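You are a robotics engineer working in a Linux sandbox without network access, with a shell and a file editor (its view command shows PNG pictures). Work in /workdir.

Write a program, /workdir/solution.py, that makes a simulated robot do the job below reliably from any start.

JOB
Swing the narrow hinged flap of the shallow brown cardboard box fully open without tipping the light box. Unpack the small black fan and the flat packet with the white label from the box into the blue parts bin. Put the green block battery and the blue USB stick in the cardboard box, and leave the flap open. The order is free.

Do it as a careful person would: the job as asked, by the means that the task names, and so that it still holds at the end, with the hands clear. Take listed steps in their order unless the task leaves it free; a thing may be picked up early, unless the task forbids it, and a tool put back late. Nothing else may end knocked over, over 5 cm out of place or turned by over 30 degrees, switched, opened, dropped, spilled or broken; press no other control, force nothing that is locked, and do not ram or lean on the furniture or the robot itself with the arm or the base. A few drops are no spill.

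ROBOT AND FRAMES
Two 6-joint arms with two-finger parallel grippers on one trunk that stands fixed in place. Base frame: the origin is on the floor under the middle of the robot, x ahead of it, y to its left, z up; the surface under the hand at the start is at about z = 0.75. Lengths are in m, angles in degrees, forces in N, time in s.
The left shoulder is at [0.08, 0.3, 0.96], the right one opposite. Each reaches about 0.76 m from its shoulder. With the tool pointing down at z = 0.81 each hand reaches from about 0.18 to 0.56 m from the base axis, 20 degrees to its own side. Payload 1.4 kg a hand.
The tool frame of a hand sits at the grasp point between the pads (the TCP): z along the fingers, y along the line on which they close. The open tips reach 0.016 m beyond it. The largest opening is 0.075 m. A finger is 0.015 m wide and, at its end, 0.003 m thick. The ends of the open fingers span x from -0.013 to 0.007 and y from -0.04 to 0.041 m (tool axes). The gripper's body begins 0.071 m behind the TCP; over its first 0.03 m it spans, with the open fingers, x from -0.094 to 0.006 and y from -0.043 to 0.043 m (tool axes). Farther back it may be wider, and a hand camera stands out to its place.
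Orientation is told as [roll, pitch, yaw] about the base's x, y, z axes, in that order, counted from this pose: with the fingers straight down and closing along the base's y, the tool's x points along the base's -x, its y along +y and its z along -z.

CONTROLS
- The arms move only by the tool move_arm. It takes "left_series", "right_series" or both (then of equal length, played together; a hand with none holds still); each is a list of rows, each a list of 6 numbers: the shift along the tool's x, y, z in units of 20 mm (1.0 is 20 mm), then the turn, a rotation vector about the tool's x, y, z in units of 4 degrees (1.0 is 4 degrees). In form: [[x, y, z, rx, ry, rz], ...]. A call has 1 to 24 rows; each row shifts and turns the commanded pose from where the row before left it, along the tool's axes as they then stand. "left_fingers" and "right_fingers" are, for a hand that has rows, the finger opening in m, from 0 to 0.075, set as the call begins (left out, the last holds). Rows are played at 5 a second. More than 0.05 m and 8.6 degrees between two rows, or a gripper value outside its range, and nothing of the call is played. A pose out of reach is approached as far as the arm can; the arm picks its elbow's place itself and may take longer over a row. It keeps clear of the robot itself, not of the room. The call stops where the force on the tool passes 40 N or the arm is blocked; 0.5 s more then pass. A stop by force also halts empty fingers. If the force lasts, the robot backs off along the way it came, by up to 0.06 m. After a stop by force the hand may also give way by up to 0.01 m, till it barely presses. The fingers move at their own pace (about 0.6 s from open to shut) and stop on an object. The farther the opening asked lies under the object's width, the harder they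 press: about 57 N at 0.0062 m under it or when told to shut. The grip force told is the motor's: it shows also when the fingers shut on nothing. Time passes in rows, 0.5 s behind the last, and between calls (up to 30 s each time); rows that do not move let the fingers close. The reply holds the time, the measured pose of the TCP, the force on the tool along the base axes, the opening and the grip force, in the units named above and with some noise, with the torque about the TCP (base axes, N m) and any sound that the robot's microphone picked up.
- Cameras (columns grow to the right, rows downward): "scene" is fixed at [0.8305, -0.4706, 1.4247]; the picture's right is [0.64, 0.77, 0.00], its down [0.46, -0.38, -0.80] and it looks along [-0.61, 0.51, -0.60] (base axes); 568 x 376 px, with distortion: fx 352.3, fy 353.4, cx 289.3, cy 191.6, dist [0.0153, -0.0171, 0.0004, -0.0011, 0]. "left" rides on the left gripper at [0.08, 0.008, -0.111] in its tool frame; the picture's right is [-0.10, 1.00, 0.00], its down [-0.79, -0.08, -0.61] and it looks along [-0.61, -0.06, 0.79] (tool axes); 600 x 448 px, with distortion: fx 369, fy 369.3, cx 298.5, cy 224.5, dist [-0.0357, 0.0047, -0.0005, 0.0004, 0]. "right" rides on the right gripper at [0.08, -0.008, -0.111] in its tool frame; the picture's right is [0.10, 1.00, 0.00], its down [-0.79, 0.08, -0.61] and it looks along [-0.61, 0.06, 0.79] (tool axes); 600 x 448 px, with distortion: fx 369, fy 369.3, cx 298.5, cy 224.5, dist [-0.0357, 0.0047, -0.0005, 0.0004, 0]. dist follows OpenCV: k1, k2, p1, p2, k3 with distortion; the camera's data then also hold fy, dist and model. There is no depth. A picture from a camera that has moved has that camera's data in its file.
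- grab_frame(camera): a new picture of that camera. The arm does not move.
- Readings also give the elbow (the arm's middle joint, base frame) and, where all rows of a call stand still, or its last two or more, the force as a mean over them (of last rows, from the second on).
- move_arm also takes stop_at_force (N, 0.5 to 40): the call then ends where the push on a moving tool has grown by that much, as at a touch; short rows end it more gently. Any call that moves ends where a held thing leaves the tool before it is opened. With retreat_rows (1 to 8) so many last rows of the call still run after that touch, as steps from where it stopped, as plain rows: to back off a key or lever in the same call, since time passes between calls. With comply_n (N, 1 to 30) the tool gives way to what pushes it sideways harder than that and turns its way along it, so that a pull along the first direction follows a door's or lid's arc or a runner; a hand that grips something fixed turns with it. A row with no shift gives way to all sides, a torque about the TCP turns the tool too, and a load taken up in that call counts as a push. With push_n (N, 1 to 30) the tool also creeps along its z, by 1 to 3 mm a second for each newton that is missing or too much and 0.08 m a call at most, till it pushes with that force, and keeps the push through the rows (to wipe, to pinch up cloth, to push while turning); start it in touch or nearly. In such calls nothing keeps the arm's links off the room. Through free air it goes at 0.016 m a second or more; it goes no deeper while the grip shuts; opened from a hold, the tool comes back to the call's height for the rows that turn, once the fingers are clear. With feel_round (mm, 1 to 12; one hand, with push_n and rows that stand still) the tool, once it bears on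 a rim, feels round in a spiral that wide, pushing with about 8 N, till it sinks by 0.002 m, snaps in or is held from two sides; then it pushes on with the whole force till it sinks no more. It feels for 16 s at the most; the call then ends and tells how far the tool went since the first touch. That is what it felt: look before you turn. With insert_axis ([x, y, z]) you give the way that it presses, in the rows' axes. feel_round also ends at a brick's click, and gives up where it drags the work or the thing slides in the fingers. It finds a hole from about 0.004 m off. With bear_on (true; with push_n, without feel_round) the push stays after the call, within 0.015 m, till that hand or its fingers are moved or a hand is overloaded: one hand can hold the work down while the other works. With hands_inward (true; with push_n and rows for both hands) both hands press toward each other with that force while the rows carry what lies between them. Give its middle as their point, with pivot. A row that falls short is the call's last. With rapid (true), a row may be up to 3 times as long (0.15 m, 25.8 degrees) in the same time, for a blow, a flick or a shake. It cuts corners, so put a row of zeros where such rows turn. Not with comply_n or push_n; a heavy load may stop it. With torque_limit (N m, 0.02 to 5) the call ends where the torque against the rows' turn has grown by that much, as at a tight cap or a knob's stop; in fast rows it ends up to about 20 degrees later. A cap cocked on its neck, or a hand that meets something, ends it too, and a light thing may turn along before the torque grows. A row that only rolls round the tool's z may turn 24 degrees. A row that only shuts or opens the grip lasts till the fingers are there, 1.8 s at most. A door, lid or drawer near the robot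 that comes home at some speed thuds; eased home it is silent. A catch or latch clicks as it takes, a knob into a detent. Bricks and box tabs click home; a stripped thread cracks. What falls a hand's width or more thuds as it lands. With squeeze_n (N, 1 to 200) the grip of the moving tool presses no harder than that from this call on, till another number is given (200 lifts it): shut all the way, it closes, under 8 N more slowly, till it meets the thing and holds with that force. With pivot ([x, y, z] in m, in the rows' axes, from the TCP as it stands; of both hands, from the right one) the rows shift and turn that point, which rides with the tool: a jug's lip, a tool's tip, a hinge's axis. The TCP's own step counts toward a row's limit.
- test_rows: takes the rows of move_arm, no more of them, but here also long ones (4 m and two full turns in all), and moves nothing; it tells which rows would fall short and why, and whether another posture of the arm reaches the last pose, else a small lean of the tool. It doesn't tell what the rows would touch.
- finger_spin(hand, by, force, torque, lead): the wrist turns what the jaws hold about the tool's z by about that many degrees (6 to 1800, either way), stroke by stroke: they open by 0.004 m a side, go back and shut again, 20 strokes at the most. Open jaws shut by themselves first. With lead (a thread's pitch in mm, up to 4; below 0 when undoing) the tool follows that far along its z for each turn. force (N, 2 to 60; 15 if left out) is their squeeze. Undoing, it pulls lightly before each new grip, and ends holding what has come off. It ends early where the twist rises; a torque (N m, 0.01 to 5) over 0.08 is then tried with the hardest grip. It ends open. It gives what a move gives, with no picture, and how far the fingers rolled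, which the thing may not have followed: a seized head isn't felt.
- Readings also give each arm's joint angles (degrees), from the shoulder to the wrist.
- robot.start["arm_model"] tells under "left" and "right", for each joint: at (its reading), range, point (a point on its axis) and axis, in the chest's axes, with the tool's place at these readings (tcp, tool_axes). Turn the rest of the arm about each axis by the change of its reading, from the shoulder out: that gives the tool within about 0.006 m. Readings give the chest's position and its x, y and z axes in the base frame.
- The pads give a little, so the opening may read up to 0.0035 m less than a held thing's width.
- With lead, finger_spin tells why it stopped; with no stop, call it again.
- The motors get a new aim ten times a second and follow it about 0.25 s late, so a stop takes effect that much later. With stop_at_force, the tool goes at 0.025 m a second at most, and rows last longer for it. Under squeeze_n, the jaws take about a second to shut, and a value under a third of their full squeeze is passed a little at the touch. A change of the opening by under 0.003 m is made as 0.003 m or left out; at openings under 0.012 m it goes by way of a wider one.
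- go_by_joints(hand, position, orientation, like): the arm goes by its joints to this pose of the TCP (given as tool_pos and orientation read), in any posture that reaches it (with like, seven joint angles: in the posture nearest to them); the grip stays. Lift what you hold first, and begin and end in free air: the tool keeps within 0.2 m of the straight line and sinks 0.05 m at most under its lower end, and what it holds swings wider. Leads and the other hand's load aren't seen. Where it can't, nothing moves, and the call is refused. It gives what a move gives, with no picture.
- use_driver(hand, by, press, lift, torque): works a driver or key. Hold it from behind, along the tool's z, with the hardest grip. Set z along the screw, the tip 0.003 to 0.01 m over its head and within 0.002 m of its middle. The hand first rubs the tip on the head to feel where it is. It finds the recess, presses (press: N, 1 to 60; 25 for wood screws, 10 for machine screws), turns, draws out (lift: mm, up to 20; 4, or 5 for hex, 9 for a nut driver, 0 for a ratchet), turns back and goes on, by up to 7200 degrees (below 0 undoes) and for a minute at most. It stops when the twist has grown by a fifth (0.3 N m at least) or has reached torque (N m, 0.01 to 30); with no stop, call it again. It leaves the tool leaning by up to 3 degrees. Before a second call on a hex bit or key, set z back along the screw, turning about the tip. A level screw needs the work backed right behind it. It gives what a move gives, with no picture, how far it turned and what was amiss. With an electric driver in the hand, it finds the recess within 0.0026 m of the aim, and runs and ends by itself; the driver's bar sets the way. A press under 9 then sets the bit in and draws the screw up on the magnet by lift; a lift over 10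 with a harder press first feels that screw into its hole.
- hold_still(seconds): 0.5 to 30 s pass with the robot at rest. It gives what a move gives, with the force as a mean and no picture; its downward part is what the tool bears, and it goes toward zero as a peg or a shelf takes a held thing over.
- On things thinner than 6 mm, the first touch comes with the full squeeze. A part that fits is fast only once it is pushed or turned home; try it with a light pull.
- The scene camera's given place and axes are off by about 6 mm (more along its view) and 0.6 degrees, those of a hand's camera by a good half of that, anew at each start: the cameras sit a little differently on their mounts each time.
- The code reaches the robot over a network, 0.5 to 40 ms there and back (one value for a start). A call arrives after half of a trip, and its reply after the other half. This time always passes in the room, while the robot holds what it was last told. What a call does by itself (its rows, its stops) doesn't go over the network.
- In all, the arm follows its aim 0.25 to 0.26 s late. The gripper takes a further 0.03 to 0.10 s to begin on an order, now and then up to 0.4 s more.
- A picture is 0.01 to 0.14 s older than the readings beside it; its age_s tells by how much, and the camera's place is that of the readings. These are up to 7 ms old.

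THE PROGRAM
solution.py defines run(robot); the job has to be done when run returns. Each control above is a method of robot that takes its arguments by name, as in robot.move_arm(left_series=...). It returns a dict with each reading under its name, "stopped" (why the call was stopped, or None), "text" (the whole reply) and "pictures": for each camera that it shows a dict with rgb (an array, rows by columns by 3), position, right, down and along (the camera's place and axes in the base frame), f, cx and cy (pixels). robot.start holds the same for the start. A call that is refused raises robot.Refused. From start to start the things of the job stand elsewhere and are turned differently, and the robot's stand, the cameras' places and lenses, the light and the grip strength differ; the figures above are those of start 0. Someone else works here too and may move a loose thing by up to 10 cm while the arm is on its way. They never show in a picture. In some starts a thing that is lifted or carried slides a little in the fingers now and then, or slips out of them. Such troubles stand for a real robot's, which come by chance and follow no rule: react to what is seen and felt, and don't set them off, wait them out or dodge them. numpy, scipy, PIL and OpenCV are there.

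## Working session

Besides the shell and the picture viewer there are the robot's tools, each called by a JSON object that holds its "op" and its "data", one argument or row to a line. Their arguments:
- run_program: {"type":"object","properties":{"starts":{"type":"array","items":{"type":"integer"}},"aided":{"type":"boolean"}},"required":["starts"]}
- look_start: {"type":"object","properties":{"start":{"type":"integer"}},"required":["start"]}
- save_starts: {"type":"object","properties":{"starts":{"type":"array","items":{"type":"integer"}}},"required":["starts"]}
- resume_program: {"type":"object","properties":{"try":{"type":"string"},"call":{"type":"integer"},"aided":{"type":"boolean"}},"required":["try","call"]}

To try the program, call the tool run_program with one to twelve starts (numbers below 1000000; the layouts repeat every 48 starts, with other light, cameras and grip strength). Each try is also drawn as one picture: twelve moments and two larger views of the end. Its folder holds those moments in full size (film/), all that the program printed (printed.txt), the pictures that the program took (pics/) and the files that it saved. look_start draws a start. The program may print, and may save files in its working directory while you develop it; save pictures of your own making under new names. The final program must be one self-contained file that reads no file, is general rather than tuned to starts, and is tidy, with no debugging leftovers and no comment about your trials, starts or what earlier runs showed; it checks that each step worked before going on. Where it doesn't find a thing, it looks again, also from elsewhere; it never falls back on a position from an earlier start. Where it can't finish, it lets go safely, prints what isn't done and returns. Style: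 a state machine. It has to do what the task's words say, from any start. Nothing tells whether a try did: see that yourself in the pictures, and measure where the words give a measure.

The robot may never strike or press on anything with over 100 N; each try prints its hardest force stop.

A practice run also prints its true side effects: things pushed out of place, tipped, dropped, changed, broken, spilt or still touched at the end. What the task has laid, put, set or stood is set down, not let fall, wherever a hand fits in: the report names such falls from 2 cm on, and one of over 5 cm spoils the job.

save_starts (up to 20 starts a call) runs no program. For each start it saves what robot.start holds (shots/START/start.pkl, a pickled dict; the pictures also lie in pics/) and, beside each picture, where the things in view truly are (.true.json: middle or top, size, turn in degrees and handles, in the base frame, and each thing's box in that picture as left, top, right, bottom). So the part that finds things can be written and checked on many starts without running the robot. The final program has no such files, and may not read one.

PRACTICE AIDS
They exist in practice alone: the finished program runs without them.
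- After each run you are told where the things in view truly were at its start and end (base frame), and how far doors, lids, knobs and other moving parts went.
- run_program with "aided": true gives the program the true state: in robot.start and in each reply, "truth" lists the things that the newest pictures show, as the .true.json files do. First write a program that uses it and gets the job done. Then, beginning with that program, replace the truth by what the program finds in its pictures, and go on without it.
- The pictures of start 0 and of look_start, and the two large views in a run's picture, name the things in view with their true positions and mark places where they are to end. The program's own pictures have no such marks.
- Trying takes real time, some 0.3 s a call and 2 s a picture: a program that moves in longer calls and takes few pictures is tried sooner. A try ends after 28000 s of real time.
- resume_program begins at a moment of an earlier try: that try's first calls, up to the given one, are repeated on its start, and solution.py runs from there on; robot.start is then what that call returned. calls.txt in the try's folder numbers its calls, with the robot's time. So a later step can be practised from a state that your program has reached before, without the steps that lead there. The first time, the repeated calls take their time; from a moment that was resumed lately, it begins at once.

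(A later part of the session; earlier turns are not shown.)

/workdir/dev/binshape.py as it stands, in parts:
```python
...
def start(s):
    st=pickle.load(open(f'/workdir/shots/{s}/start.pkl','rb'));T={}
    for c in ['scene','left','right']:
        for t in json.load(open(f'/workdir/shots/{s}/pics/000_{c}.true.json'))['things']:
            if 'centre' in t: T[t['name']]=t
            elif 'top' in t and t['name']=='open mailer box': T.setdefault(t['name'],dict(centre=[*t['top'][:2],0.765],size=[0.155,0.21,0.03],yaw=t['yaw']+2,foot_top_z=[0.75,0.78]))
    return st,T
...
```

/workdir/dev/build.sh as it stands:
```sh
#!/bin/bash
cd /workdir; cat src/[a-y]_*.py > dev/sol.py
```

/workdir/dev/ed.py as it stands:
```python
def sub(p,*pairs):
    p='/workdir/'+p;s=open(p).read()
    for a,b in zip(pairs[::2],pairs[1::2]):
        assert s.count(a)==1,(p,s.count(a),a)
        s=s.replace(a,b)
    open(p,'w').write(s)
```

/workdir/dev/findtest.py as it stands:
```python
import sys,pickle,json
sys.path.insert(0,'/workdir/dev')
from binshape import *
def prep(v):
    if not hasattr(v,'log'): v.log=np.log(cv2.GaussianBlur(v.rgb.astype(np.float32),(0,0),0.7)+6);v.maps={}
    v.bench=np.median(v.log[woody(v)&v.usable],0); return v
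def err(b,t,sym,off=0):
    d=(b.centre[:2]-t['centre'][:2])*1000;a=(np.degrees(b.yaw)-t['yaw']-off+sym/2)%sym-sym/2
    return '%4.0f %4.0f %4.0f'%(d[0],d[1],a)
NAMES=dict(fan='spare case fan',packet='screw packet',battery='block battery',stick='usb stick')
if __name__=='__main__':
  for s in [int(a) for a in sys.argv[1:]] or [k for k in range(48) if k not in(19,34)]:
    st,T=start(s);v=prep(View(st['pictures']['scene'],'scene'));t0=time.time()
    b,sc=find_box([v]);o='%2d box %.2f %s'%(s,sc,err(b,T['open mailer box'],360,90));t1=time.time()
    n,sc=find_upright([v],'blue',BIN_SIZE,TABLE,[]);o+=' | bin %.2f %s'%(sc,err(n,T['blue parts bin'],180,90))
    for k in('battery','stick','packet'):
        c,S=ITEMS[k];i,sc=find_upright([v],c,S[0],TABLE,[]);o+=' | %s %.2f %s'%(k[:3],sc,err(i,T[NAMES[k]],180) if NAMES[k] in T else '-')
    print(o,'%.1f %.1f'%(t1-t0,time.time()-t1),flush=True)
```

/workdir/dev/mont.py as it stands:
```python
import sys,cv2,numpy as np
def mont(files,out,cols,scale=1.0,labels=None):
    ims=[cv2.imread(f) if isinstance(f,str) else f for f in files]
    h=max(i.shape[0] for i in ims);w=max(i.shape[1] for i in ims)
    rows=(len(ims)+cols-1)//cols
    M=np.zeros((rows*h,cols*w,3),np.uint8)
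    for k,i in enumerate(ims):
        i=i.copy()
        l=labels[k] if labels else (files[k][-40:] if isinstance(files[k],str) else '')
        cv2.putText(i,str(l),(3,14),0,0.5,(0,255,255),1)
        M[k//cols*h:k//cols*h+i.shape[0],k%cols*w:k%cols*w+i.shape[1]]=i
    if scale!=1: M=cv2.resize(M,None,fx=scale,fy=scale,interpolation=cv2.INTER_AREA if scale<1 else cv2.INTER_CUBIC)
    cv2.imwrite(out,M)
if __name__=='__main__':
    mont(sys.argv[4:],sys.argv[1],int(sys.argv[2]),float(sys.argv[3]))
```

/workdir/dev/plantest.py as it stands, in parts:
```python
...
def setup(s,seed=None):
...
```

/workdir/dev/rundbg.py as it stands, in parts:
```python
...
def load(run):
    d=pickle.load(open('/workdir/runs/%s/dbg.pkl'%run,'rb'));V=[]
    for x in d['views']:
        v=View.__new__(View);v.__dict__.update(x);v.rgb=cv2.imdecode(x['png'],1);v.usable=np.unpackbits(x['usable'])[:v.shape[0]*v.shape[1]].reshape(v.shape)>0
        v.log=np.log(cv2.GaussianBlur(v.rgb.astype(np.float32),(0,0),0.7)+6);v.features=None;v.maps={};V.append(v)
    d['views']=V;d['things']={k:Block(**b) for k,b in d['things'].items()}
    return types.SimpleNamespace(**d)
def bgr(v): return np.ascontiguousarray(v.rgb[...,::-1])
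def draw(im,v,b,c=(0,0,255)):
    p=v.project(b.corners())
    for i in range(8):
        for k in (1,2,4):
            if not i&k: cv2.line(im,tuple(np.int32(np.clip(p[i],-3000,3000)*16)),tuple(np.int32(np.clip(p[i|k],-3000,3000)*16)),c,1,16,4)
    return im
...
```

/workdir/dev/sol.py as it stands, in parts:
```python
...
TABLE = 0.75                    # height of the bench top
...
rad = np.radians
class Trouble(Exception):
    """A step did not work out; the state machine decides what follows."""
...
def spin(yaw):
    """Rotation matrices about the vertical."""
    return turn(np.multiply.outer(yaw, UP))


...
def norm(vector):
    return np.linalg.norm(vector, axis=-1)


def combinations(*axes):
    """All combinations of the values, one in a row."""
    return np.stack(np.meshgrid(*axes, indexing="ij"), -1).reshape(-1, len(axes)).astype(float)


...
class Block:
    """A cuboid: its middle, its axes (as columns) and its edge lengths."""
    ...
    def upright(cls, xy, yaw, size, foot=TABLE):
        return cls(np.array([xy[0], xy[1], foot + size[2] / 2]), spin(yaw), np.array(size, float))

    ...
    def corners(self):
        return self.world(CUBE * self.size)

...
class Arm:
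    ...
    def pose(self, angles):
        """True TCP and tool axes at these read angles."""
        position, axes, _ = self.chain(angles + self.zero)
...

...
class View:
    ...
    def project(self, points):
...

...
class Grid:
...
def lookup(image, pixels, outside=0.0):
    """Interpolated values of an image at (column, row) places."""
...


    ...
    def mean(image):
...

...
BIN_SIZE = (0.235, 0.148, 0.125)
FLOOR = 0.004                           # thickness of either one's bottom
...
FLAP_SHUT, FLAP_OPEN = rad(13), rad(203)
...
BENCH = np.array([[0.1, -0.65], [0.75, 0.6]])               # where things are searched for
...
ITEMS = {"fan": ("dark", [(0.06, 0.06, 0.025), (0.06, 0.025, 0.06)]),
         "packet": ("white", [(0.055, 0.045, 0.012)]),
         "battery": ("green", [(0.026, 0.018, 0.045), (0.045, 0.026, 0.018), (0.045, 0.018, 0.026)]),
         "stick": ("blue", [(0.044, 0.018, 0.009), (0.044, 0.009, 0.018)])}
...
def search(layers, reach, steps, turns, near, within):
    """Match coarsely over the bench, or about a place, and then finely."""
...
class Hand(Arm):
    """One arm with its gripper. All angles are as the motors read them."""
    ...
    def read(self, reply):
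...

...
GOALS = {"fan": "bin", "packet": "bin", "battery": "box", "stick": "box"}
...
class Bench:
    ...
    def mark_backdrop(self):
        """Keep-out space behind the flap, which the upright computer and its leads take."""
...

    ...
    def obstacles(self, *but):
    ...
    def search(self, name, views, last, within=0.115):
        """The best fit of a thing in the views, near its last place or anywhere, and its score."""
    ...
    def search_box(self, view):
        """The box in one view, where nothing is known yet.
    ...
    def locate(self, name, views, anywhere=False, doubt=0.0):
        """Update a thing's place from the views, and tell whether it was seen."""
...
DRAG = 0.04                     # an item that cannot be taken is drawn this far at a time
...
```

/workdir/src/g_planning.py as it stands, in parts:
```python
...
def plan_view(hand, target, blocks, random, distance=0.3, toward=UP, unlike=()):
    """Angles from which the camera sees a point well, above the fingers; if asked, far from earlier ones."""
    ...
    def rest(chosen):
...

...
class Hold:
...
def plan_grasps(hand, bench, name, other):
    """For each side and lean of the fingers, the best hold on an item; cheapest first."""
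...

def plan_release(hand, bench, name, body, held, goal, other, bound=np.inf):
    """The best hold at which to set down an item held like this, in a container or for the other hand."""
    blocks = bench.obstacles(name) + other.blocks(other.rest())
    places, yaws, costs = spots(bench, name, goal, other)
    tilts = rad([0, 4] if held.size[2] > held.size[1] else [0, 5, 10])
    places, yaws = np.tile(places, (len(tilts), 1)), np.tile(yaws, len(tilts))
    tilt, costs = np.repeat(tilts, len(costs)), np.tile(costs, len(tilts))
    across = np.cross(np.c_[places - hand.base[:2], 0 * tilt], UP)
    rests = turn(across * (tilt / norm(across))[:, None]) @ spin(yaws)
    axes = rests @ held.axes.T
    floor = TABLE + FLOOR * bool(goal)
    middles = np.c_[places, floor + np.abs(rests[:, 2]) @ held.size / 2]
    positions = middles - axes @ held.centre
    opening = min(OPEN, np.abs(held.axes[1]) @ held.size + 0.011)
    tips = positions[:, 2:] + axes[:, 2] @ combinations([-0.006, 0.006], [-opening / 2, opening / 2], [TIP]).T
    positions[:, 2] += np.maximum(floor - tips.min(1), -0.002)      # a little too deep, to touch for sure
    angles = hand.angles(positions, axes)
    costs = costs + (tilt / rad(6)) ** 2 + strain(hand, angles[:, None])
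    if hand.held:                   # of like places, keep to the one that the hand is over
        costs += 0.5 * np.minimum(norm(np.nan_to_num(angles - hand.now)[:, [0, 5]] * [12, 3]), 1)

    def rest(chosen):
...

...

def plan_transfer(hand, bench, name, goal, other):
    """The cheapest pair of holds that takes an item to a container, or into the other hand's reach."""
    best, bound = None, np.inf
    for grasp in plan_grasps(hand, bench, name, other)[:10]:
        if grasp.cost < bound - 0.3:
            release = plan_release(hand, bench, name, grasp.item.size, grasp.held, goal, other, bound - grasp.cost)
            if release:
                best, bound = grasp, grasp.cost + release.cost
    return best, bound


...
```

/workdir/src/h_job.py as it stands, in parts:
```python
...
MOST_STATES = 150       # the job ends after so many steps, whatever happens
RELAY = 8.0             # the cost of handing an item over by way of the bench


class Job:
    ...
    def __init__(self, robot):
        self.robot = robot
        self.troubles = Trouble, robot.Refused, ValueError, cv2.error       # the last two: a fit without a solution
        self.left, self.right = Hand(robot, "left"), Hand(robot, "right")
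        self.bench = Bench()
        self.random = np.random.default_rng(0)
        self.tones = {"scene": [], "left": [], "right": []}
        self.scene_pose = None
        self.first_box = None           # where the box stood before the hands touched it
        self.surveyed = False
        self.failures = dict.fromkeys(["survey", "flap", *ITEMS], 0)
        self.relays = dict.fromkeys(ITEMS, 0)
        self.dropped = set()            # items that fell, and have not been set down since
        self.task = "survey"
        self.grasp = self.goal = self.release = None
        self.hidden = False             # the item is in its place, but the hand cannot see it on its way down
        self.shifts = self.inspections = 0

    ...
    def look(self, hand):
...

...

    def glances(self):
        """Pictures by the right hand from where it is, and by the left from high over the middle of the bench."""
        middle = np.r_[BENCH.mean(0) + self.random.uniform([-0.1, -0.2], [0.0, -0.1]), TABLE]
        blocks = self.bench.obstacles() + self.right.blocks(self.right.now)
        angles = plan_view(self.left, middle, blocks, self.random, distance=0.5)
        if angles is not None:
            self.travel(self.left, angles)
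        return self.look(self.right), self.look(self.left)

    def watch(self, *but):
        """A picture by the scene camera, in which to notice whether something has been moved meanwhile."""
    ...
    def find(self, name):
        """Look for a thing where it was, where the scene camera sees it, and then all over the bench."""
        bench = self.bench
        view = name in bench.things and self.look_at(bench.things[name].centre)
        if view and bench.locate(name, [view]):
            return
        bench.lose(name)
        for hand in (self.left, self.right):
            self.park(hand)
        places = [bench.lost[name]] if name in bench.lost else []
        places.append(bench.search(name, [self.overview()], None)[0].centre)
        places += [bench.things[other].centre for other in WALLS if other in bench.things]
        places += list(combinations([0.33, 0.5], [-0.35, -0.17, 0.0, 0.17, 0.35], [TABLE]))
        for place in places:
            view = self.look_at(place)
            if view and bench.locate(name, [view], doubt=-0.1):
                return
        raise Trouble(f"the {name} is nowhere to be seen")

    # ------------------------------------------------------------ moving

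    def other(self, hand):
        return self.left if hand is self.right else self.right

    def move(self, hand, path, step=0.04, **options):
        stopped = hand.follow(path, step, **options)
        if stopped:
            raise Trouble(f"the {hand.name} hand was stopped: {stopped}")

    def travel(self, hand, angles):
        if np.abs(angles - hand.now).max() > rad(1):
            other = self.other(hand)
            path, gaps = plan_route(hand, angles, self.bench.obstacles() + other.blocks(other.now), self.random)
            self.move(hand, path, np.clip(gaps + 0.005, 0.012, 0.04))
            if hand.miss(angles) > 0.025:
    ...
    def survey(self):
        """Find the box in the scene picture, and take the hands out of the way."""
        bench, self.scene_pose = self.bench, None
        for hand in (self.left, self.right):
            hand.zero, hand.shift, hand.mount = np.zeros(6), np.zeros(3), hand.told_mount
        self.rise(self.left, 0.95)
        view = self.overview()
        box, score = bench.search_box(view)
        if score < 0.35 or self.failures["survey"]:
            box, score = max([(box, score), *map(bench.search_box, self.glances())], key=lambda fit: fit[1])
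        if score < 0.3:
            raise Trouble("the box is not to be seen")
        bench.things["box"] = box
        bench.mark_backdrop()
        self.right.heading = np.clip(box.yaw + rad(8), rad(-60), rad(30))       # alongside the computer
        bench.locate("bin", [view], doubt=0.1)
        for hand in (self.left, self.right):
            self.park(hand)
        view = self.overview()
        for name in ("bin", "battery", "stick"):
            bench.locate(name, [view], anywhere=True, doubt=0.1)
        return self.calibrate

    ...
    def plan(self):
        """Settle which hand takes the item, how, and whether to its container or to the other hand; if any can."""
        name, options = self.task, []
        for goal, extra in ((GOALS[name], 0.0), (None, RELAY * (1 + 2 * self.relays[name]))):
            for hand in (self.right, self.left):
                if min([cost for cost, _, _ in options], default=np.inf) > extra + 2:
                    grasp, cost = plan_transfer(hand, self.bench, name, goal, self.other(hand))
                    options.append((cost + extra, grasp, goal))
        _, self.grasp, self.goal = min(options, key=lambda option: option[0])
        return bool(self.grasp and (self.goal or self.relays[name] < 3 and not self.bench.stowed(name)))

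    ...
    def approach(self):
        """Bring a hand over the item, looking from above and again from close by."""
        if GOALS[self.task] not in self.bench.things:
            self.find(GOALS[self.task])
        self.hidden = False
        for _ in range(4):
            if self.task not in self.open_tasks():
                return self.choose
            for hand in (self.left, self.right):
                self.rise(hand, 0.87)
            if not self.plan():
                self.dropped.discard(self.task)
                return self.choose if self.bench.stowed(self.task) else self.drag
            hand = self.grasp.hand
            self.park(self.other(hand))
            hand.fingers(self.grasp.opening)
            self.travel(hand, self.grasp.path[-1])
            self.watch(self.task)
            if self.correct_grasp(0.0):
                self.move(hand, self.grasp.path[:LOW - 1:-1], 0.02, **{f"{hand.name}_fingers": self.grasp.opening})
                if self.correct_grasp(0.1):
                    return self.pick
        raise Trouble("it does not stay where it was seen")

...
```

View /workdir/v/a.png

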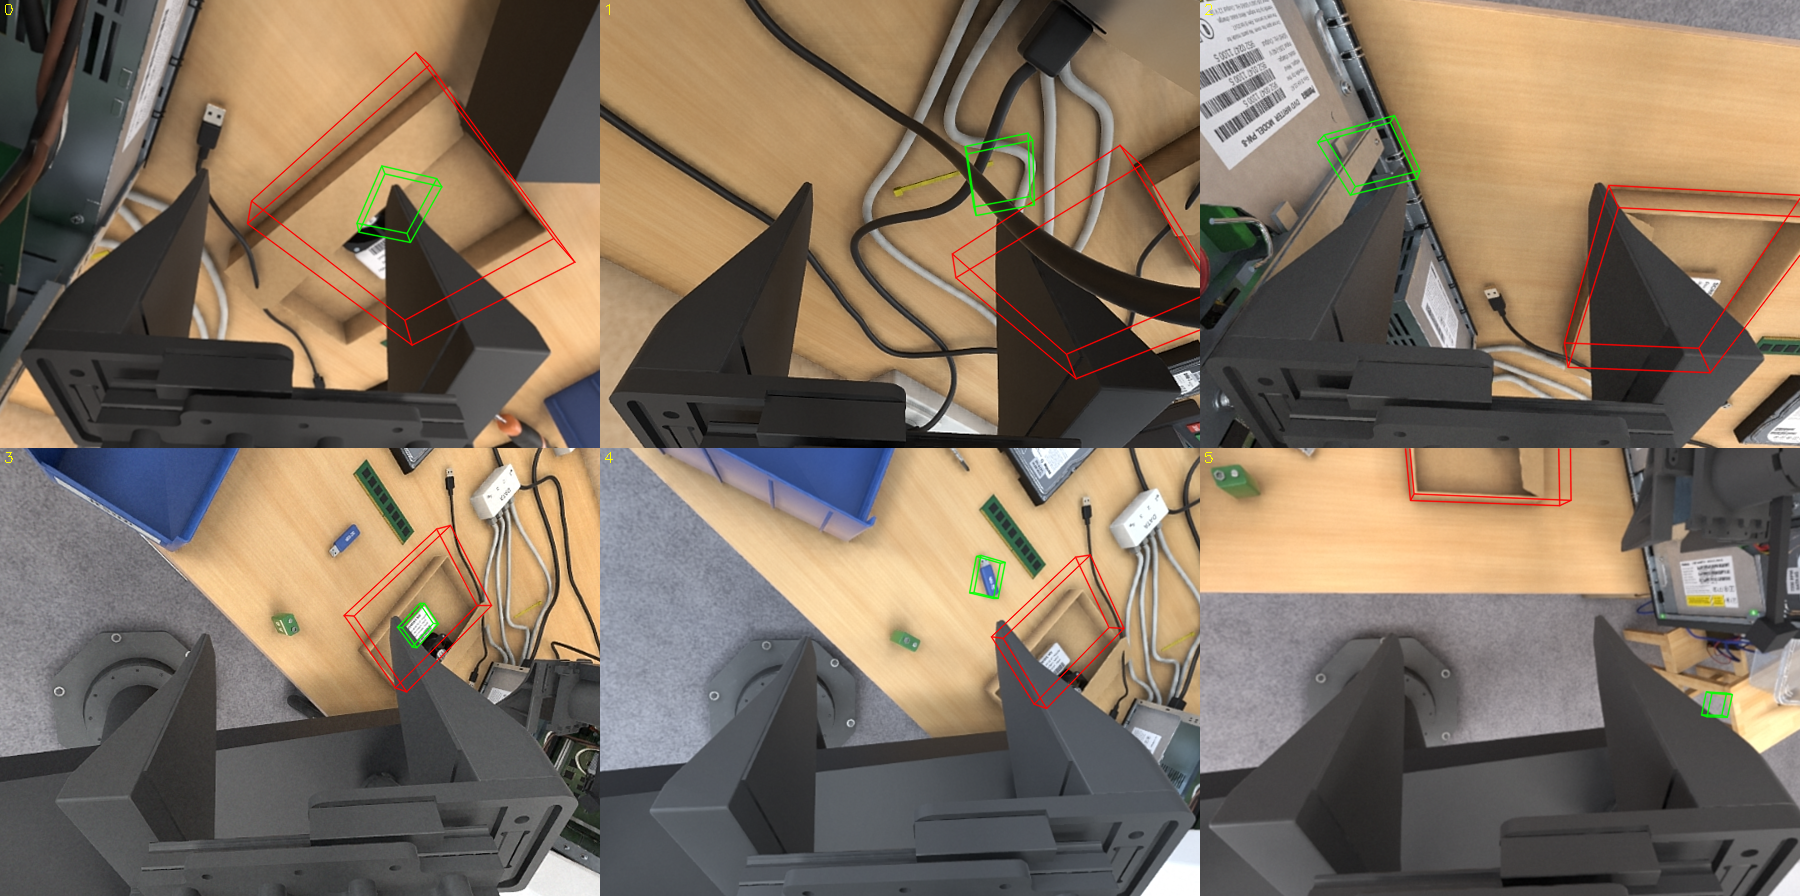

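```bash
cd /workdir && cat > dev/moves.py <<'E'
import re,glob,numpy as np
for d in sorted(glob.glob('/workdir/runs/0[12]*_start*')):
    try: L=open(d+'/log.txt').read().split('\n')
    except Exception: continue
    last={};touched=set();out=[]
    for l in L:
        m=re.search(r'#\d+ (PICK|DRAG) (\w+)',l)
        if m: touched.add(m.group(2))
        if 'SHIFT_BOX' in l: last.pop('box',None)
        m=re.search(r'^ *(\d+)/.*(?:see|stay) (\w+) \[.*?\] \S+ \[(.*?)\] yaw .* err \[(.*?)\]',l)
        if m and m.group(2) not in touched:
            p=np.array(m.group(3).split(),float)-np.array(m.group(4).split(),float);n=m.group(2)
            if n in last and np.linalg.norm(p[:2]-last[n][:2])>(42 if n in('box','fan','packet') else 20): out.append('%s t%s %s->%s'%(n,m.group(1),last[n][:2].astype(int),p[:2].astype(int)))
            last[n]=p
    if out: print(d[14:],*out)
E
python dev/moves.py; ls runs | grep -c '^0\(1[89]\|2\)'
```

```text
012_start4 fan t152 [ 456 -167]->[ 458 -211] packet t152 [ 465 -105]->[ 461 -147]
015_start2 stick t430 [578  39]->[563 -21] stick t436 [563 -21]->[557 -44]
015_start4 bin t654 [379 265]->[361 341]
016_start13 box t144 [ 240 -417]->[ 228 -460] packet t160 [ 255 -403]->[ 244 -448] box t190 [ 228 -460]->[ 153 -467] packet t195 [ 244 -448]->[ 166 -454]
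016_start3 box t148 [ 240 -417]->[ 227 -460] packet t164 [ 255 -403]->[ 245 -450] box t194 [ 227 -460]->[ 153 -468] packet t199 [ 245 -450]->[ 166 -456]
017_start3 box t208 [ 215 -442]->[ 264 -420] fan t213 [ 188 -475]->[ 226 -437] packet t213 [ 225 -424]->[ 281 -407]
017_start47 box t203 [ 215 -438]->[ 273 -422] fan t207 [ 187 -471]->[ 236 -442] packet t207 [ 225 -420]->[ 290 -409]
017_start7 stick t368 [484  18]->[539  26]
018_start14 box t206 [ 216 -437]->[ 276 -421] fan t211 [ 189 -470]->[ 237 -437] packet t211 [ 226 -419]->[ 294 -410]
018_start15 stick t439 [392  24]->[400 -73]
018_start8 bin t89 [326 178]->[358 133]
019_start10 box t221 [ 213 -443]->[ 271 -418] fan t226 [ 187 -476]->[ 232 -434] packet t226 [ 223 -425]->[ 288 -407]
019_start20 bin t88 [355 250]->[369 331]
020_start31 stick t491 [372 -30]->[422 -58]
020_start32 stick t527 [467   3]->[373  24]
021_start27 bin t104 [400 159]->[402 129]
022_start36 bin t87 [396 263]->[407 330]
022_start38 battery t347 [441  47]->[456  19]
023_start38 bin t102 [484 346]->[479 435]
023_start41 stick t447 [356  54]->[441  43]
023_start61 box t220 [ 215 -442]->[ 258 -421] fan t225 [ 188 -475]->[ 221 -440] packet t225 [ 225 -423]->[ 274 -407] stick t407 [ 327 -243]->[ 378 -261]
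023_start62 box t214 [ 214 -441]->[ 275 -422] fan t220 [ 186 -473]->[ 236 -438] packet t220 [ 224 -423]->[ 293 -411]
024_start51 box t224 [ 214 -444]->[ 265 -421] fan t229 [ 187 -476]->[ 228 -438] packet t229 [ 224 -425]->[ 283 -408]
024_start58 box t220 [ 213 -441]->[ 266 -424] fan t226 [ 187 -474]->[ 229 -439] packet t226 [ 223 -423]->[ 285 -411]
024_start95 box t213 [ 219 -443]->[ 275 -423] fan t219 [ 192 -476]->[ 237 -441] packet t219 [ 228 -424]->[ 292 -411] stick t422 [ 445 -206]->[ 389 -164]
025_start106 box t392 [ 212 -439]->[ 272 -417] fan t397 [ 185 -471]->[ 233 -432] packet t397 [ 222 -421]->[ 289 -406] stick t592 [ 313 -226]->[ 291 -164]
025_start54 stick t498 [ 375 -237]->[ 327 -296]
025_start71 bin t128 [525 -36]->[599  23]
57
```

```bash
cd /workdir && export OMP_NUM_THREADS=1 && sed -n 25,60p dev/plantest.py; cat > /tmp/t.py <<'E'
import sys,os;sys.path.insert(0,'/workdir/dev')
from plantest import *
rows=[]
for s in sorted(map(int,os.listdir('/workdir/shots'))):
    st,T=start(s)
    H={h:Hand(types.SimpleNamespace(start=st),h) for h in('left','right')}
    o=[s]
    for n in('blue parts bin','usb stick','block battery'):
        c=np.array(T[n]['centre']);d=[norm((c-h.base)[:2]) for h in H.values()];o+=[c[:2].round(2),round(min(d),2),'LR'[np.argmin(d)]]
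    rows.append(o)
print(H['left'].base,H['left'].lengths,H['left'].wrist,np.degrees(H['left'].low),np.degrees(H['left'].high))
for o in sorted(rows,key=lambda o:-o[2])[:22]: print(*o)
print('stick',sorted([o[5] for o in rows])[-6:],'battery',sorted([o[8] for o in rows])[-6:])
E
python /tmp/t.py
```

```text
    st,H,B=setup(s,s);rnd=np.random.default_rng(0);o=[];t0=time.time()
    for h in H.values():
        try:
            g0=h.gaps(h.now[None],B.obstacles(),OPEN)[0];p,g=plan_route(h,rest(h),B.obstacles(),rnd);o.append('%s %.0f>%.0f'%(h.name[0],g0*1000,g.min()*1000))
        except Trouble as e: o.append(str(e))
        h.now=rest(h)
    R,L=H['right'],H['left']
    bx=B.things['box']
    def shift():
      if not clear_of_robot(B,[B.things['box']],0.004)[0]:
        R.now=R.aim=R.rest();a,b=plan_shift(R,B,bx,L);g=b.item;cn=HINGE+[0.105,0,0]
        o.append('shift %s %.0f corner %s %s'%((bx.local(g.centre)[:2]*1000).round(),np.degrees(g.yaw-bx.yaw),((bx.local(g.world(cn))-cn)[:2]*1000).round(),desc(a)));B.slide_box(g)
    shift()
    p,c=plan_flap(R,B,L);o.append('flap %.1f x%.2f'%(c,B.things['box'].local(R.pose(p[4])[0])[0] if p is not None else 9));B.flap=FLAP_OPEN;shift()
    print(s,' '.join(o),'%.1fs'%(time.time()-t0))
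    for k in GOALS:
        o=[];t0=time.time()
        for leg in range(2):
            opts=[(plan_transfer(a,B,k,GOALS[k],b),a,b,GOALS[k]) for a,b in((R,L),(L,R))]
            o.append('direct %.1f %.1f'%(opts[0][0][1],opts[1][0][1]))
            if min(x[0][1] for x in opts)>12 and leg==0:
                rel=[(plan_transfer(a,B,k,None,b),a,b,None) for a,b in((R,L),(L,R))];opts+=[((x[0][0],x[0][1]+8),*x[1:]) for x in rel]
            (g,c),a,b,goal=min(opts,key=lambda x:x[0][1])
            if g is None: o.append('FAIL');break
            r=plan_release(a,B,k,g.item.size,g.held,goal,b);B.things[k]=r.item
            o.append('%s[%s]->%s[%s] %s;'%(a.name[0],desc(g),goal,desc(r),(B.things[goal].local(r.item.centre)[:2] if goal else r.item.centre[:2]).round(2)))
            if goal: break
        print('   ',k,' '.join(o),'%.1fs'%(time.time()-t0),flush=True)
[0.06 0.3  0.96] [np.float64(0.020000249998437532), np.float64(0.26403583090179256), np.float64(0.2522518780901344), np.float64(0.07397124769401886)] [-0.04  0.   -0.17] [-173.    -88.     12.    -74.24  -88.   -118.  ] [148.   118.   161.24 101.76  88.   118.  ]
3 [ 0.53 -0.  ] 0.55 R [ 0.38 -0.28] 0.32 R [ 0.3  -0.15] 0.28 R
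23 [ 0.52 -0.04] 0.53 R [ 0.41 -0.23] 0.36 R [ 0.29 -0.16] 0.27 R
29 [ 0.52 -0.04] 0.53 R [ 0.42 -0.29] 0.36 R [ 0.3  -0.19] 0.26 R
47 [ 0.51 -0.02] 0.53 R [ 0.44 -0.21] 0.4 R [ 0.32 -0.1 ] 0.33 R
21 [ 0.51 -0.04] 0.52 R [ 0.41 -0.28] 0.35 R [ 0.27 -0.19] 0.24 R
6 [ 0.5  -0.04] 0.51 R [ 0.38 -0.24] 0.32 R [ 0.35 -0.3 ] 0.29 R
13 [ 0.48 -0.  ] 0.51 R [ 0.33 -0.24] 0.27 R [ 0.26 -0.25] 0.21 R
10 [ 0.48 -0.07] 0.48 R [ 0.31 -0.23] 0.26 R [ 0.33 -0.32] 0.27 R
11 [0.5  0.28] 0.44 L [0.47 0.08] 0.46 L [0.56 0.06] 0.55 L
25 [0.5  0.26] 0.44 L [ 0.5  -0.01] 0.53 R [ 0.43 -0.03] 0.46 R
30 [0.5  0.28] 0.44 L [0.55 0.1 ] 0.53 L [0.53 0.03] 0.54 L
46 [0.5 0.3] 0.44 L [0.56 0.1 ] 0.53 L [0.51 0.13] 0.48 L
2 [0.49 0.27] 0.43 L [0.58 0.04] 0.58 L [0.46 0.03] 0.49 L
7 [0.48 0.35] 0.43 L [0.48 0.02] 0.51 L [0.39 0.02] 0.44 L
38 [0.48 0.35] 0.43 L [0.53 0.14] 0.5 L [0.44 0.05] 0.46 L
16 [0.47 0.32] 0.41 L [0.56 0.09] 0.54 L [0.4  0.02] 0.44 L
44 [0.47 0.29] 0.41 L [0.5  0.04] 0.51 L [0.43 0.06] 0.44 L
12 [0.45 0.22] 0.4 L [ 0.52 -0.02] 0.53 R [0.42 0.02] 0.46 L
33 [0.46 0.31] 0.4 L [0.49 0.03] 0.51 L [0.41 0.08] 0.41 L
37 [0.46 0.31] 0.4 L [0.48 0.07] 0.48 L [0.47 0.01] 0.5 L
9 [0.45 0.31] 0.39 L [0.52 0.08] 0.51 L [0.46 0.12] 0.44 L
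14 [ 0.39 -0.1 ] 0.39 R [ 0.34 -0.3 ] 0.28 R [ 0.31 -0.24] 0.26 R
stick [np.float64(0.53), np.float64(0.53), np.float64(0.53), np.float64(0.53), np.float64(0.54), np.float64(0.58)] battery [np.float64(0.5), np.float64(0.5), np.float64(0.5), np.float64(0.53), np.float64(0.54), np.float64(0.55)]
```

```bash
cd /workdir && export OMP_NUM_THREADS=1 && cat > dev/farbin.py <<'E'
import sys,os;sys.path.insert(0,'/workdir/dev')
from plantest import *
import shape as S
name=sys.argv[1]
st,H,B=setup(23,None);R,L=H['right'],H['left'];B.flap=FLAP_OPEN
for h in H.values(): h.now=h.rest()
for k in('battery','stick'): del B.things[k]
for d in (0.55,0.57,0.59,0.61,0.63,0.65):
    o=[];t0=time.time()
    for rel in (0,20,45,70,90):
        a=rad(30);B.things['bin']=Block.upright(R.base+spin(a)@[d,0,0],a+rad(rel),BIN_SIZE)
        B.things[name]=Block.upright([0.38,-0.25],rad(20),ITEMS[name][1][0])
        g,c=plan_transfer(R,B,name,'bin',L)
        if g is None: o.append('   -          ');continue
        r=plan_release(R,B,name,g.item.size,g.held,'bin',L);l=lambda h:np.degrees(np.arccos(-h.hand.pose(h.path[0])[1][2,2]))
        o.append('%4.1f g%2.0f r%2.0f  '%(c,l(g),l(r)))
    print(name,d,*o,'%.0fs'%(time.time()-t0),flush=True)
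E
head -3 dev/shape.py; (python dev/farbin.py fan > /tmp/a.txt 2>&1 &); python dev/farbin.py packet; sleep 3; cat /tmp/a.txt; sed -i 's/for grasp in plan_grasps(hand, bench, name, other)\[:10\]:/for grasp in plan_grasps(hand, bench, name, other):/' src/g_planning.py; dev/build.sh;  (python dev/farbin.py fan > /tmp/a.txt 2>&1 &); python dev/farbin.py packet; sleep 3; cat /tmp/a.txt
```

```text
import sys,pickle
sys.path.insert(0,'/workdir/dev')
from caltest import *
packet 0.55  6.4 g 0 r 0    6.4 g 0 r 0    6.7 g 0 r 5    4.8 g10 r13    5.7 g 0 r 5   7s
packet 0.57  6.9 g 0 r 5    6.7 g 0 r 5    6.6 g 0 r 5    8.7 g10 r17      -           7s
packet 0.59  9.0 g 0 r10    8.9 g 0 r10      -              -              -           6s
packet 0.61    -              -              -              -              -           5s
packet 0.63    -              -              -              -              -           5s
packet 0.65    -              -              -              -              -           5s
fan 0.55  4.8 g 0 r 5    5.2 g 0 r 5    6.7 g 0 r 5    8.1 g10 r15    8.4 g 0 r10   6s
fan 0.57  7.4 g10 r11    6.7 g10 r15    8.4 g10 r10    9.0 g10 r15      -           6s
fan 0.59 10.5 g10 r14    6.7 g10 r15    8.7 g10 r14      -              -           5s
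fan 0.61    -              -              -              -              -           4s
fan 0.63    -              -              -              -              -           4s
fan 0.65    -              -              -              -              -           3s
packet 0.55  6.4 g 0 r 0    6.4 g 0 r 0    6.7 g 0 r 5    4.8 g10 r13    5.7 g 0 r 5   7s
packet 0.57  6.9 g 0 r 5    6.7 g 0 r 5    6.6 g 0 r 5    7.1 g20 r22   14.7 g30 r35   10s
packet 0.59  9.0 g 0 r10    8.9 g 0 r10   15.2 g40 r44   11.3 g20 r26      -           12s
packet 0.61 15.8 g40 r50   17.0 g40 r50      -              -              -           13s
packet 0.63    -              -              -              -              -           11s
packet 0.65    -              -              -              -              -           10s
fan 0.55  4.8 g 0 r 5    5.2 g 0 r 5    6.7 g 0 r 5    6.9 g20 r20    8.4 g 0 r10   7s
fan 0.57  7.4 g10 r11    6.7 g10 r15    8.4 g10 r10    9.0 g10 r15      -           8s
fan 0.59 10.5 g10 r14    6.7 g10 r15    8.7 g10 r14      -              -           8s
fan 0.61    -              -              -              -              -           8s
fan 0.63    -              -              -              -              -           7s
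fan 0.65    -              -              -              -              -           5s
```

```bash
cd /workdir && export OMP_NUM_THREADS=1; cp src/g_planning.py /tmp/g_keep.py
for v in "0.0 [0,5,10,15,20,25]" "0.018 [0,5,10,15,20]" "0.035 [0,5,10,15,20]"; do set -- $v; cp /tmp/g_keep.py src/g_planning.py
python - "$1" "$2" <<'E'
import sys;sys.path.insert(0,'dev')
from ed import sub
sub('src/g_planning.py','else [0, 5, 10])','else %s)'%sys.argv[2],'    floor = TABLE + FLOOR * bool(goal)\n','    floor = TABLE + FLOOR * bool(goal) + %s\n'%sys.argv[1])
E
dev/build.sh; echo "lift $1 tilts $2"; sed 's/for d in (0.55,0.57,/for d in (/' dev/farbin.py > /tmp/fb.py; (python /tmp/fb.py fan > /tmp/a.txt 2>&1 &); python /tmp/fb.py packet; sleep 4; cat /tmp/a.txt; done; cp /tmp/g_keep.py src/g_planning.py; dev/build.sh
```

```text
lift 0.0 tilts [0,5,10,15,20,25]
packet 0.59  9.0 g 0 r10    8.9 g 0 r10   11.7 g 0 r15   10.6 g10 r21   15.8 g 0 r20   15s
packet 0.61 13.4 g 0 r15   11.8 g 0 r15   18.1 g 0 r20   18.3 g10 r26      -           22s
packet 0.63 20.3 g40 r55   18.0 g 0 r20   26.7 g40 r56      -              -           22s
packet 0.65 26.7 g40 r60   26.2 g40 r59      -              -              -           19s
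fan 0.59  9.6 g 0 r15    6.7 g10 r15    8.7 g10 r14   12.2 g10 r20   16.8 g10 r23   11s
fan 0.61  9.8 g 0 r15   14.6 g10 r21   12.5 g10 r23   19.3 g10 r25      -           14s
fan 0.63 16.4 g 0 r20   19.3 g10 r25   27.3 g30 r53      -              -           13s
fan 0.65    -              -              -              -              -           10s
lift 0.018 tilts [0,5,10,15,20]
packet 0.59  3.2 g10 r15    3.8 g10 r15    6.1 g20 r20    6.1 g20 r20    7.0 g20 r25   7s
packet 0.61  5.0 g10 r15    6.3 g20 r20    8.9 g20 r24    8.6 g20 r25   11.5 g20 r30   9s
packet 0.63  6.4 g20 r20    6.7 g20 r25   11.1 g20 r29   15.7 g20 r35   15.0 g20 r35   10s
packet 0.65 11.2 g20 r30   10.5 g20 r30   15.7 g30 r38      -              -           12s
fan 0.59  4.3 g10 r15    4.8 g20 r20    6.3 g20 r24    5.0 g20 r20    7.1 g20 r25   7s
fan 0.61  4.8 g20 r20    4.8 g20 r20    7.9 g20 r24    7.3 g20 r25    9.6 g20 r30   7s
fan 0.63  6.6 g20 r25    8.6 g20 r25   11.1 g20 r28   13.6 g20 r35   13.5 g30 r40   8s
fan 0.65  8.9 g20 r30   11.9 g30 r30   16.3 g30 r38   13.6 g30 r40   13.5 g30 r40   7s
lift 0.035 tilts [0,5,10,15,20]
packet 0.59  3.2 g10 r15    3.6 g10 r15    5.7 g20 r20    6.1 g20 r20    6.5 g20 r25   7s
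packet 0.61  5.1 g20 r20    5.7 g20 r20    8.5 g30 r30    8.3 g30 r30    8.2 g30 r30   8s
packet 0.63  5.4 g20 r25    6.0 g20 r25   10.6 g20 r29   10.0 g30 r35   10.3 g30 r35   9s
packet 0.65  8.9 g30 r30    8.8 g20 r30   12.4 g30 r39   12.8 g30 r40   15.9 g30 r45   10s
fan 0.59  4.3 g10 r15    4.8 g20 r20    5.4 g20 r24    5.1 g20 r25    6.4 g30 r30   6s
fan 0.61  5.0 g20 r20    4.8 g20 r20    7.4 g30 r34    6.4 g30 r30    6.8 g30 r30   6s
fan 0.63  6.3 g20 r25    7.3 g20 r25   10.5 g30 r38    7.9 g30 r35    9.1 g30 r35   6s
fan 0.65  7.5 g30 r30    9.5 g30 r35   13.2 g30 r38   12.2 g40 r40   13.2 g30 r40   7s
```

```bash
cd /workdir && export OMP_NUM_THREADS=1 && cat > /tmp/t.py <<'E'
import sys;sys.path.insert(0,'/workdir/dev')
from rundbg import *
d=load('025_start71');b=d.things['bin']
ks=[27]+[v.n for v in d.views[4:19] if v.camera!='scene' and lookup(v.usable,v.project([np.array([.525,-.036,.8])]))[0]>0.5][:5]
mont([draw(bgr(d.views[k]),d.views[k],b) if k==27 else bgr(d.views[k]) for k in ks],'/workdir/v/a.png',3,1,ks)
E
python /tmp/t.py
```

```text
(no output)
```

View /workdir/v/a.png

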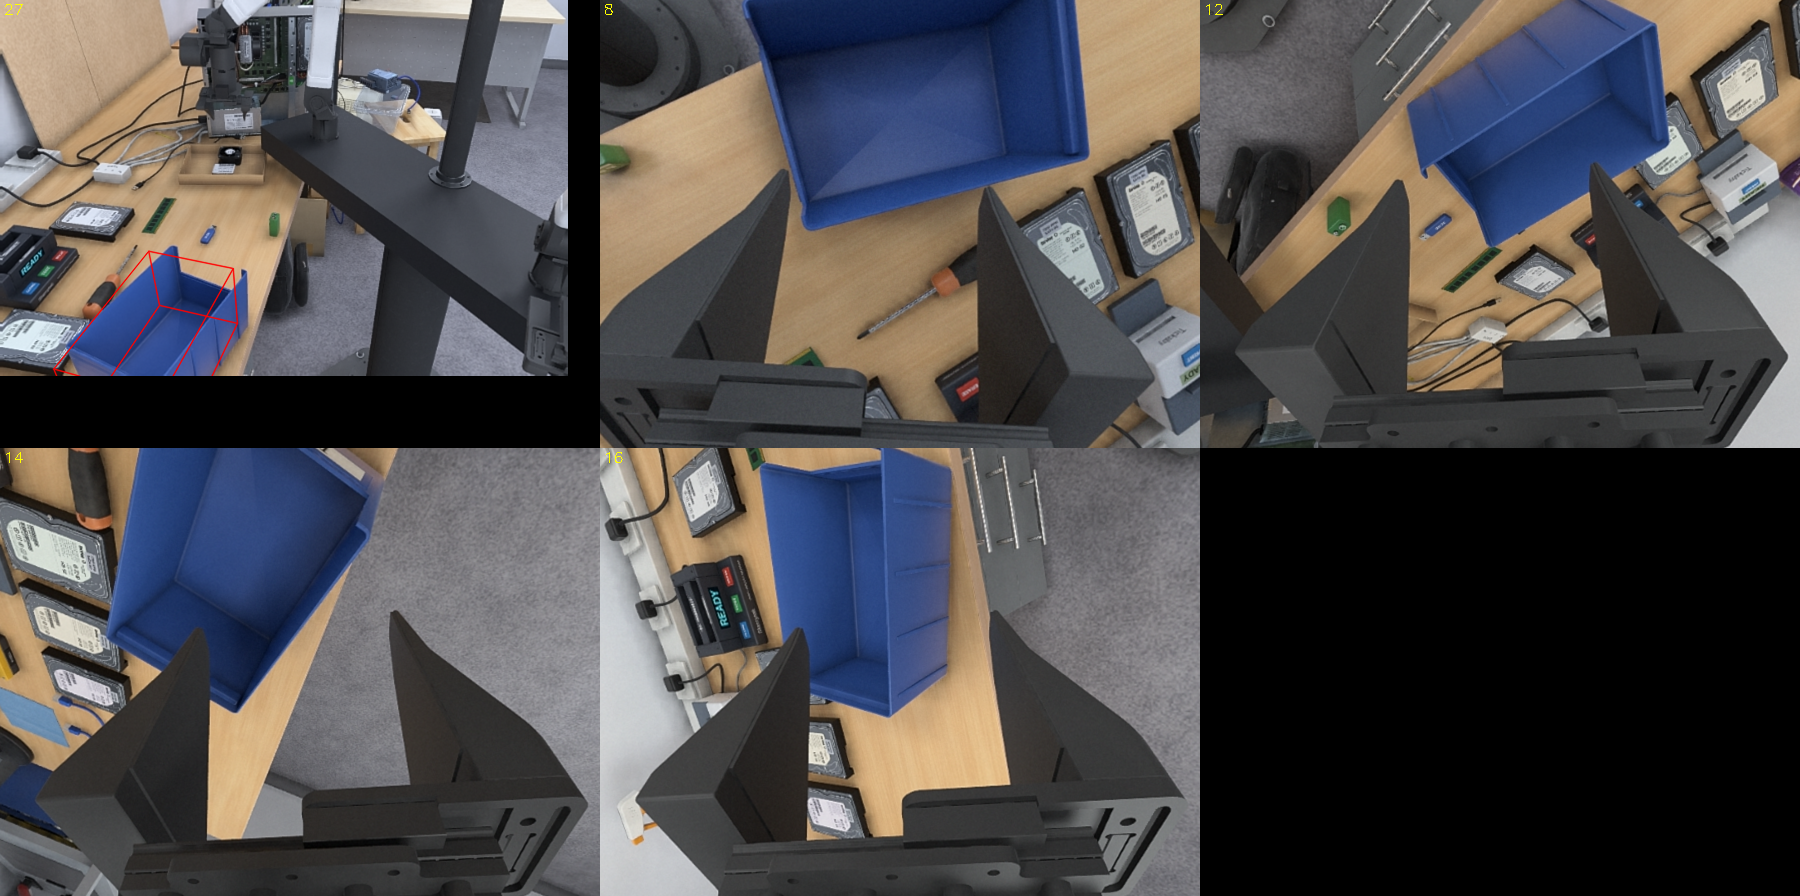

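```bash
cd /workdir && export OMP_NUM_THREADS=1 && grep "see bin" runs/025_start71/log.txt | tail -3 | cut -c1-120; cat > /tmp/t.py <<'E'
import sys;sys.path.insert(0,'/workdir/dev')
from rundbg import *
d=load('025_start71');b=d.things['bin'];print(b.centre,np.degrees(b.yaw),b.size)
t=Block.upright([0.599,0.023],rad(31),BIN_SIZE);v=d.views[27]
im=draw(bgr(v),v,t,(0,255,0))
cv2.imwrite('/workdir/v/a.png',cv2.resize(im[200:,:300],None,fx=3,fy=3,interpolation=cv2.INTER_CUBIC))
E
python /tmp/t.py
```

```text
 914/1463 #339   see bin [82] 0.54 [600 23 812] yaw 30 [235 148 125] err [1 0 0] moved [0 0]
 935/1501 #348   see bin [85] 0.54 [600 23 812] yaw 30 [235 148 125] err [1 0 0] moved [0 0]
 966/1550 #363   see bin [90] 0.41 [613 29 812] yaw 40 [235 148 125] err [14 6 0] moved [13 6]
[0.61325513 0.02925513 0.8125    ] 40.217876038985445 [0.235 0.148 0.125]
```

View /workdir/v/a.png

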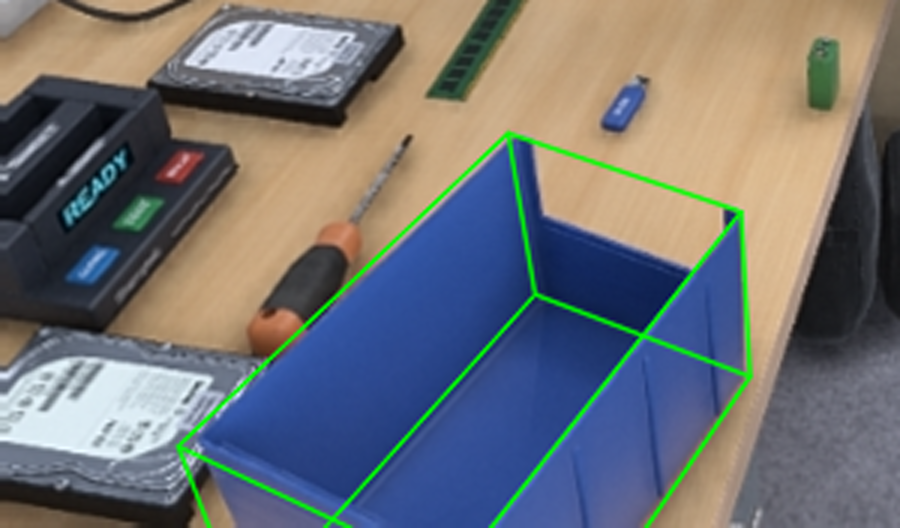

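```bash
cd /workdir && export OMP_NUM_THREADS=1 && python - <<'E'
import sys;sys.path.insert(0,'dev')
from ed import sub
sub('src/g_planning.py','''def plan_release(hand, bench, name, body, held, goal, other, bound=np.inf):
    """The best hold at which to set down an item held like this, in a container or for the other hand."""
''','''def plan_release(hand, bench, name, body, held, goal, other, lift=0.0, bound=np.inf):
    """The best hold at which to set down an item held like this, in a container or for the other hand.

    With a lift, the item is let go that far above the floor: for a container too far off to reach all the way into.
    """
''','''    middles = np.c_[places, floor + np.abs(rests[:, 2]) @ held.size / 2]
''','''    middles = np.c_[places, floor + lift + np.abs(rests[:, 2]) @ held.size / 2]
''','''def plan_transfer(hand, bench, name, goal, other):
''','''def plan_transfer(hand, bench, name, goal, other, lift):
''','''    for grasp in plan_grasps(hand, bench, name, other):
        if grasp.cost < bound - 0.3:
            release = plan_release(hand, bench, name, grasp.item.size, grasp.held, goal, other, bound - grasp.cost)
''','''    for grasp in plan_grasps(hand, bench, name, other)[:None if lift else 10]:
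        if grasp.cost < bound - 0.3:
            body, rest = grasp.item.size, bound - grasp.cost
            release = plan_release(hand, bench, name, body, grasp.held, goal, other, lift, rest)
''')
sub('src/h_job.py','''RELAY = 8.0             # the cost of handing an item over by way of the bench
''','''RELAY = 8.0             # the cost of handing an item over by way of the bench
LIFTS = {0.0: 0.0, 0.014: 11.0, 0.028: 17.0}        # the cost of letting an item go this far above the floor
''','''        name, options = self.task, []
        for goal, extra in ((GOALS[name], 0.0), (None, RELAY * (1 + 2 * self.relays[name]))):
            for hand in (self.right, self.left):
                if min([cost for cost, _, _ in options], default=np.inf) > extra + 2:
                    grasp, cost = plan_transfer(hand, self.bench, name, goal, self.other(hand))
''','''        name, options = self.task, []
        ways = [(extra, GOALS[name], lift) for lift, extra in LIFTS.items()]
        ways.append((RELAY * (1 + 2 * self.relays[name]), None, 0.0))
        for extra, goal, lift in sorted(ways, key=lambda way: way[0]):
            for hand in (self.right, self.left):
                if min([cost for cost, _, _ in options], default=np.inf) > extra + 2:
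                    grasp, cost = plan_transfer(hand, self.bench, name, goal, self.other(hand), lift)
''','''        _, self.grasp, self.goal = min(options, key=lambda option: option[0])
''','''        _, self.grasp, self.goal, self.lift = min(options, key=lambda option: option[0])
''','''                    options.append((cost + extra, grasp, goal))
''','''                    options.append((cost + extra, grasp, goal, lift))
''','''min([cost for cost, _, _ in options], default=np.inf)''','''min([option[0] for option in options], default=np.inf)''',
'''        hand = self.grasp.hand
        if hand.shut:
            raise Trouble("it slipped out of the fingers")
        for goal in dict.fromkeys([self.goal, None]):
            release = plan_release(hand, self.bench, self.task, self.grasp.item.size, hand.held, goal, self.other(hand))
''','''        hand, body = self.grasp.hand, self.grasp.item.size
        if hand.shut:
            raise Trouble("it slipped out of the fingers")
        lifts = [lift for lift in LIFTS if lift >= self.lift] if self.lift and self.goal else [0.0]
        for goal, lift in dict.fromkeys([(self.goal, lift) for lift in lifts] + [(None, 0.0)]):
            release = plan_release(hand, self.bench, self.task, body, hand.held, goal, self.other(hand), lift)
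''','''        self.grasp = self.goal = self.release = None
''','''        self.grasp = self.goal = self.lift = self.release = None
''')
# the fallback search for the box
sub('src/h_job.py','''    def glances(self):
        """Pictures by the right hand from where it is, and by the left from high over the middle of the bench."""
        middle = np.r_[BENCH.mean(0) + self.random.uniform([-0.1, -0.2], [0.0, -0.1]), TABLE]
        blocks = self.bench.obstacles() + self.right.blocks(self.right.now)
        angles = plan_view(self.left, middle, blocks, self.random, distance=0.5)
        if angles is not None:
            self.travel(self.left, angles)
        return self.look(self.right), self.look(self.left)

''','','''        raise Trouble(f"the {name} is nowhere to be seen")
''','''        raise Trouble(f"the {name} is nowhere to be seen")

    def spot_box(self, scene):
        """The box in the scene picture or, where that leaves doubt, as the left hand sees it from high up."""
        box, score = self.bench.search_box(scene)
        if score > 0.33:
            return box
        for place in [box.centre, *combinations([0.3, 0.5], [-0.15, -0.4], [TABLE])]:
            blocks = [UNKNOWN] + self.right.blocks(self.right.now)
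            angles = plan_view(self.left, place, blocks, self.random, distance=0.45)
            if angles is not None:
                self.travel(self.left, angles)
                box, score = self.bench.search_box(self.look(self.left))
                if score > 0.42:
                    return box
        raise Trouble("the box is not to be seen")
''','''        box, score = bench.search_box(view)
        if score < 0.35 or self.failures["survey"]:
            box, score = max([(box, score), *map(bench.search_box, self.glances())], key=lambda fit: fit[1])
        if score < 0.3:
            raise Trouble("the box is not to be seen")
        bench.things["box"] = box
        bench.mark_backdrop()
''','''        bench.locate("bin", [view], doubt=0.1)
        box = bench.things["box"] = self.spot_box(view)
        bench.mark_backdrop()
''','''alongside the computer
        bench.locate("bin", [view], doubt=0.1)
''','''alongside the computer
''')
E
sed -n '/def survey/,/return self.calibrate/p' src/h_job.py; cat > /tmp/t.py <<'E'
import sys,os;sys.path.insert(0,'/workdir/dev')
from plantest import *
P=[]
for s in sorted(map(int,os.listdir('/workdir/shots'))):
    st,H,B=setup(s);c=B.backdrop[0].corners();P.append((*B.things['box'].centre[:2].round(2),c[:,0].min().round(2),c[:,0].max().round(2),c[:,1].max().round(2)))
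for p in sorted(set(P)): print(*p,P.count(p))
E
python /tmp/t.py
```

```text
    def survey(self):
        """Find the box in the scene picture, and take the hands out of the way."""
        bench, self.scene_pose = self.bench, None
        for hand in (self.left, self.right):
            hand.zero, hand.shift, hand.mount = np.zeros(6), np.zeros(3), hand.told_mount
        self.rise(self.left, 0.95)
        view = self.overview()
        bench.locate("bin", [view], doubt=0.1)
        box = bench.things["box"] = self.spot_box(view)
        bench.mark_backdrop()
        self.right.heading = np.clip(box.yaw + rad(8), rad(-60), rad(30))       # alongside the computer
        for hand in (self.left, self.right):
            self.park(hand)
        view = self.overview()
        for name in ("bin", "battery", "stick"):
            bench.locate(name, [view], anywhere=True, doubt=0.1)
        return self.calibrate
0.24 -0.42 -0.2 0.21 -0.43 5
0.28 -0.45 -0.16 0.25 -0.47 4
0.42 -0.18 0.15 0.57 -0.33 1
0.46 -0.22 0.2 0.62 -0.38 1
0.46 -0.18 0.2 0.62 -0.33 4
0.46 -0.12 0.2 0.62 -0.28 7
0.52 -0.18 0.25 0.67 -0.33 8
0.52 -0.12 0.25 0.67 -0.28 4
0.56 -0.12 0.3 0.72 -0.28 8
0.62 -0.18 0.35 0.77 -0.33 3
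0.62 -0.08 0.35 0.77 -0.23 1
```

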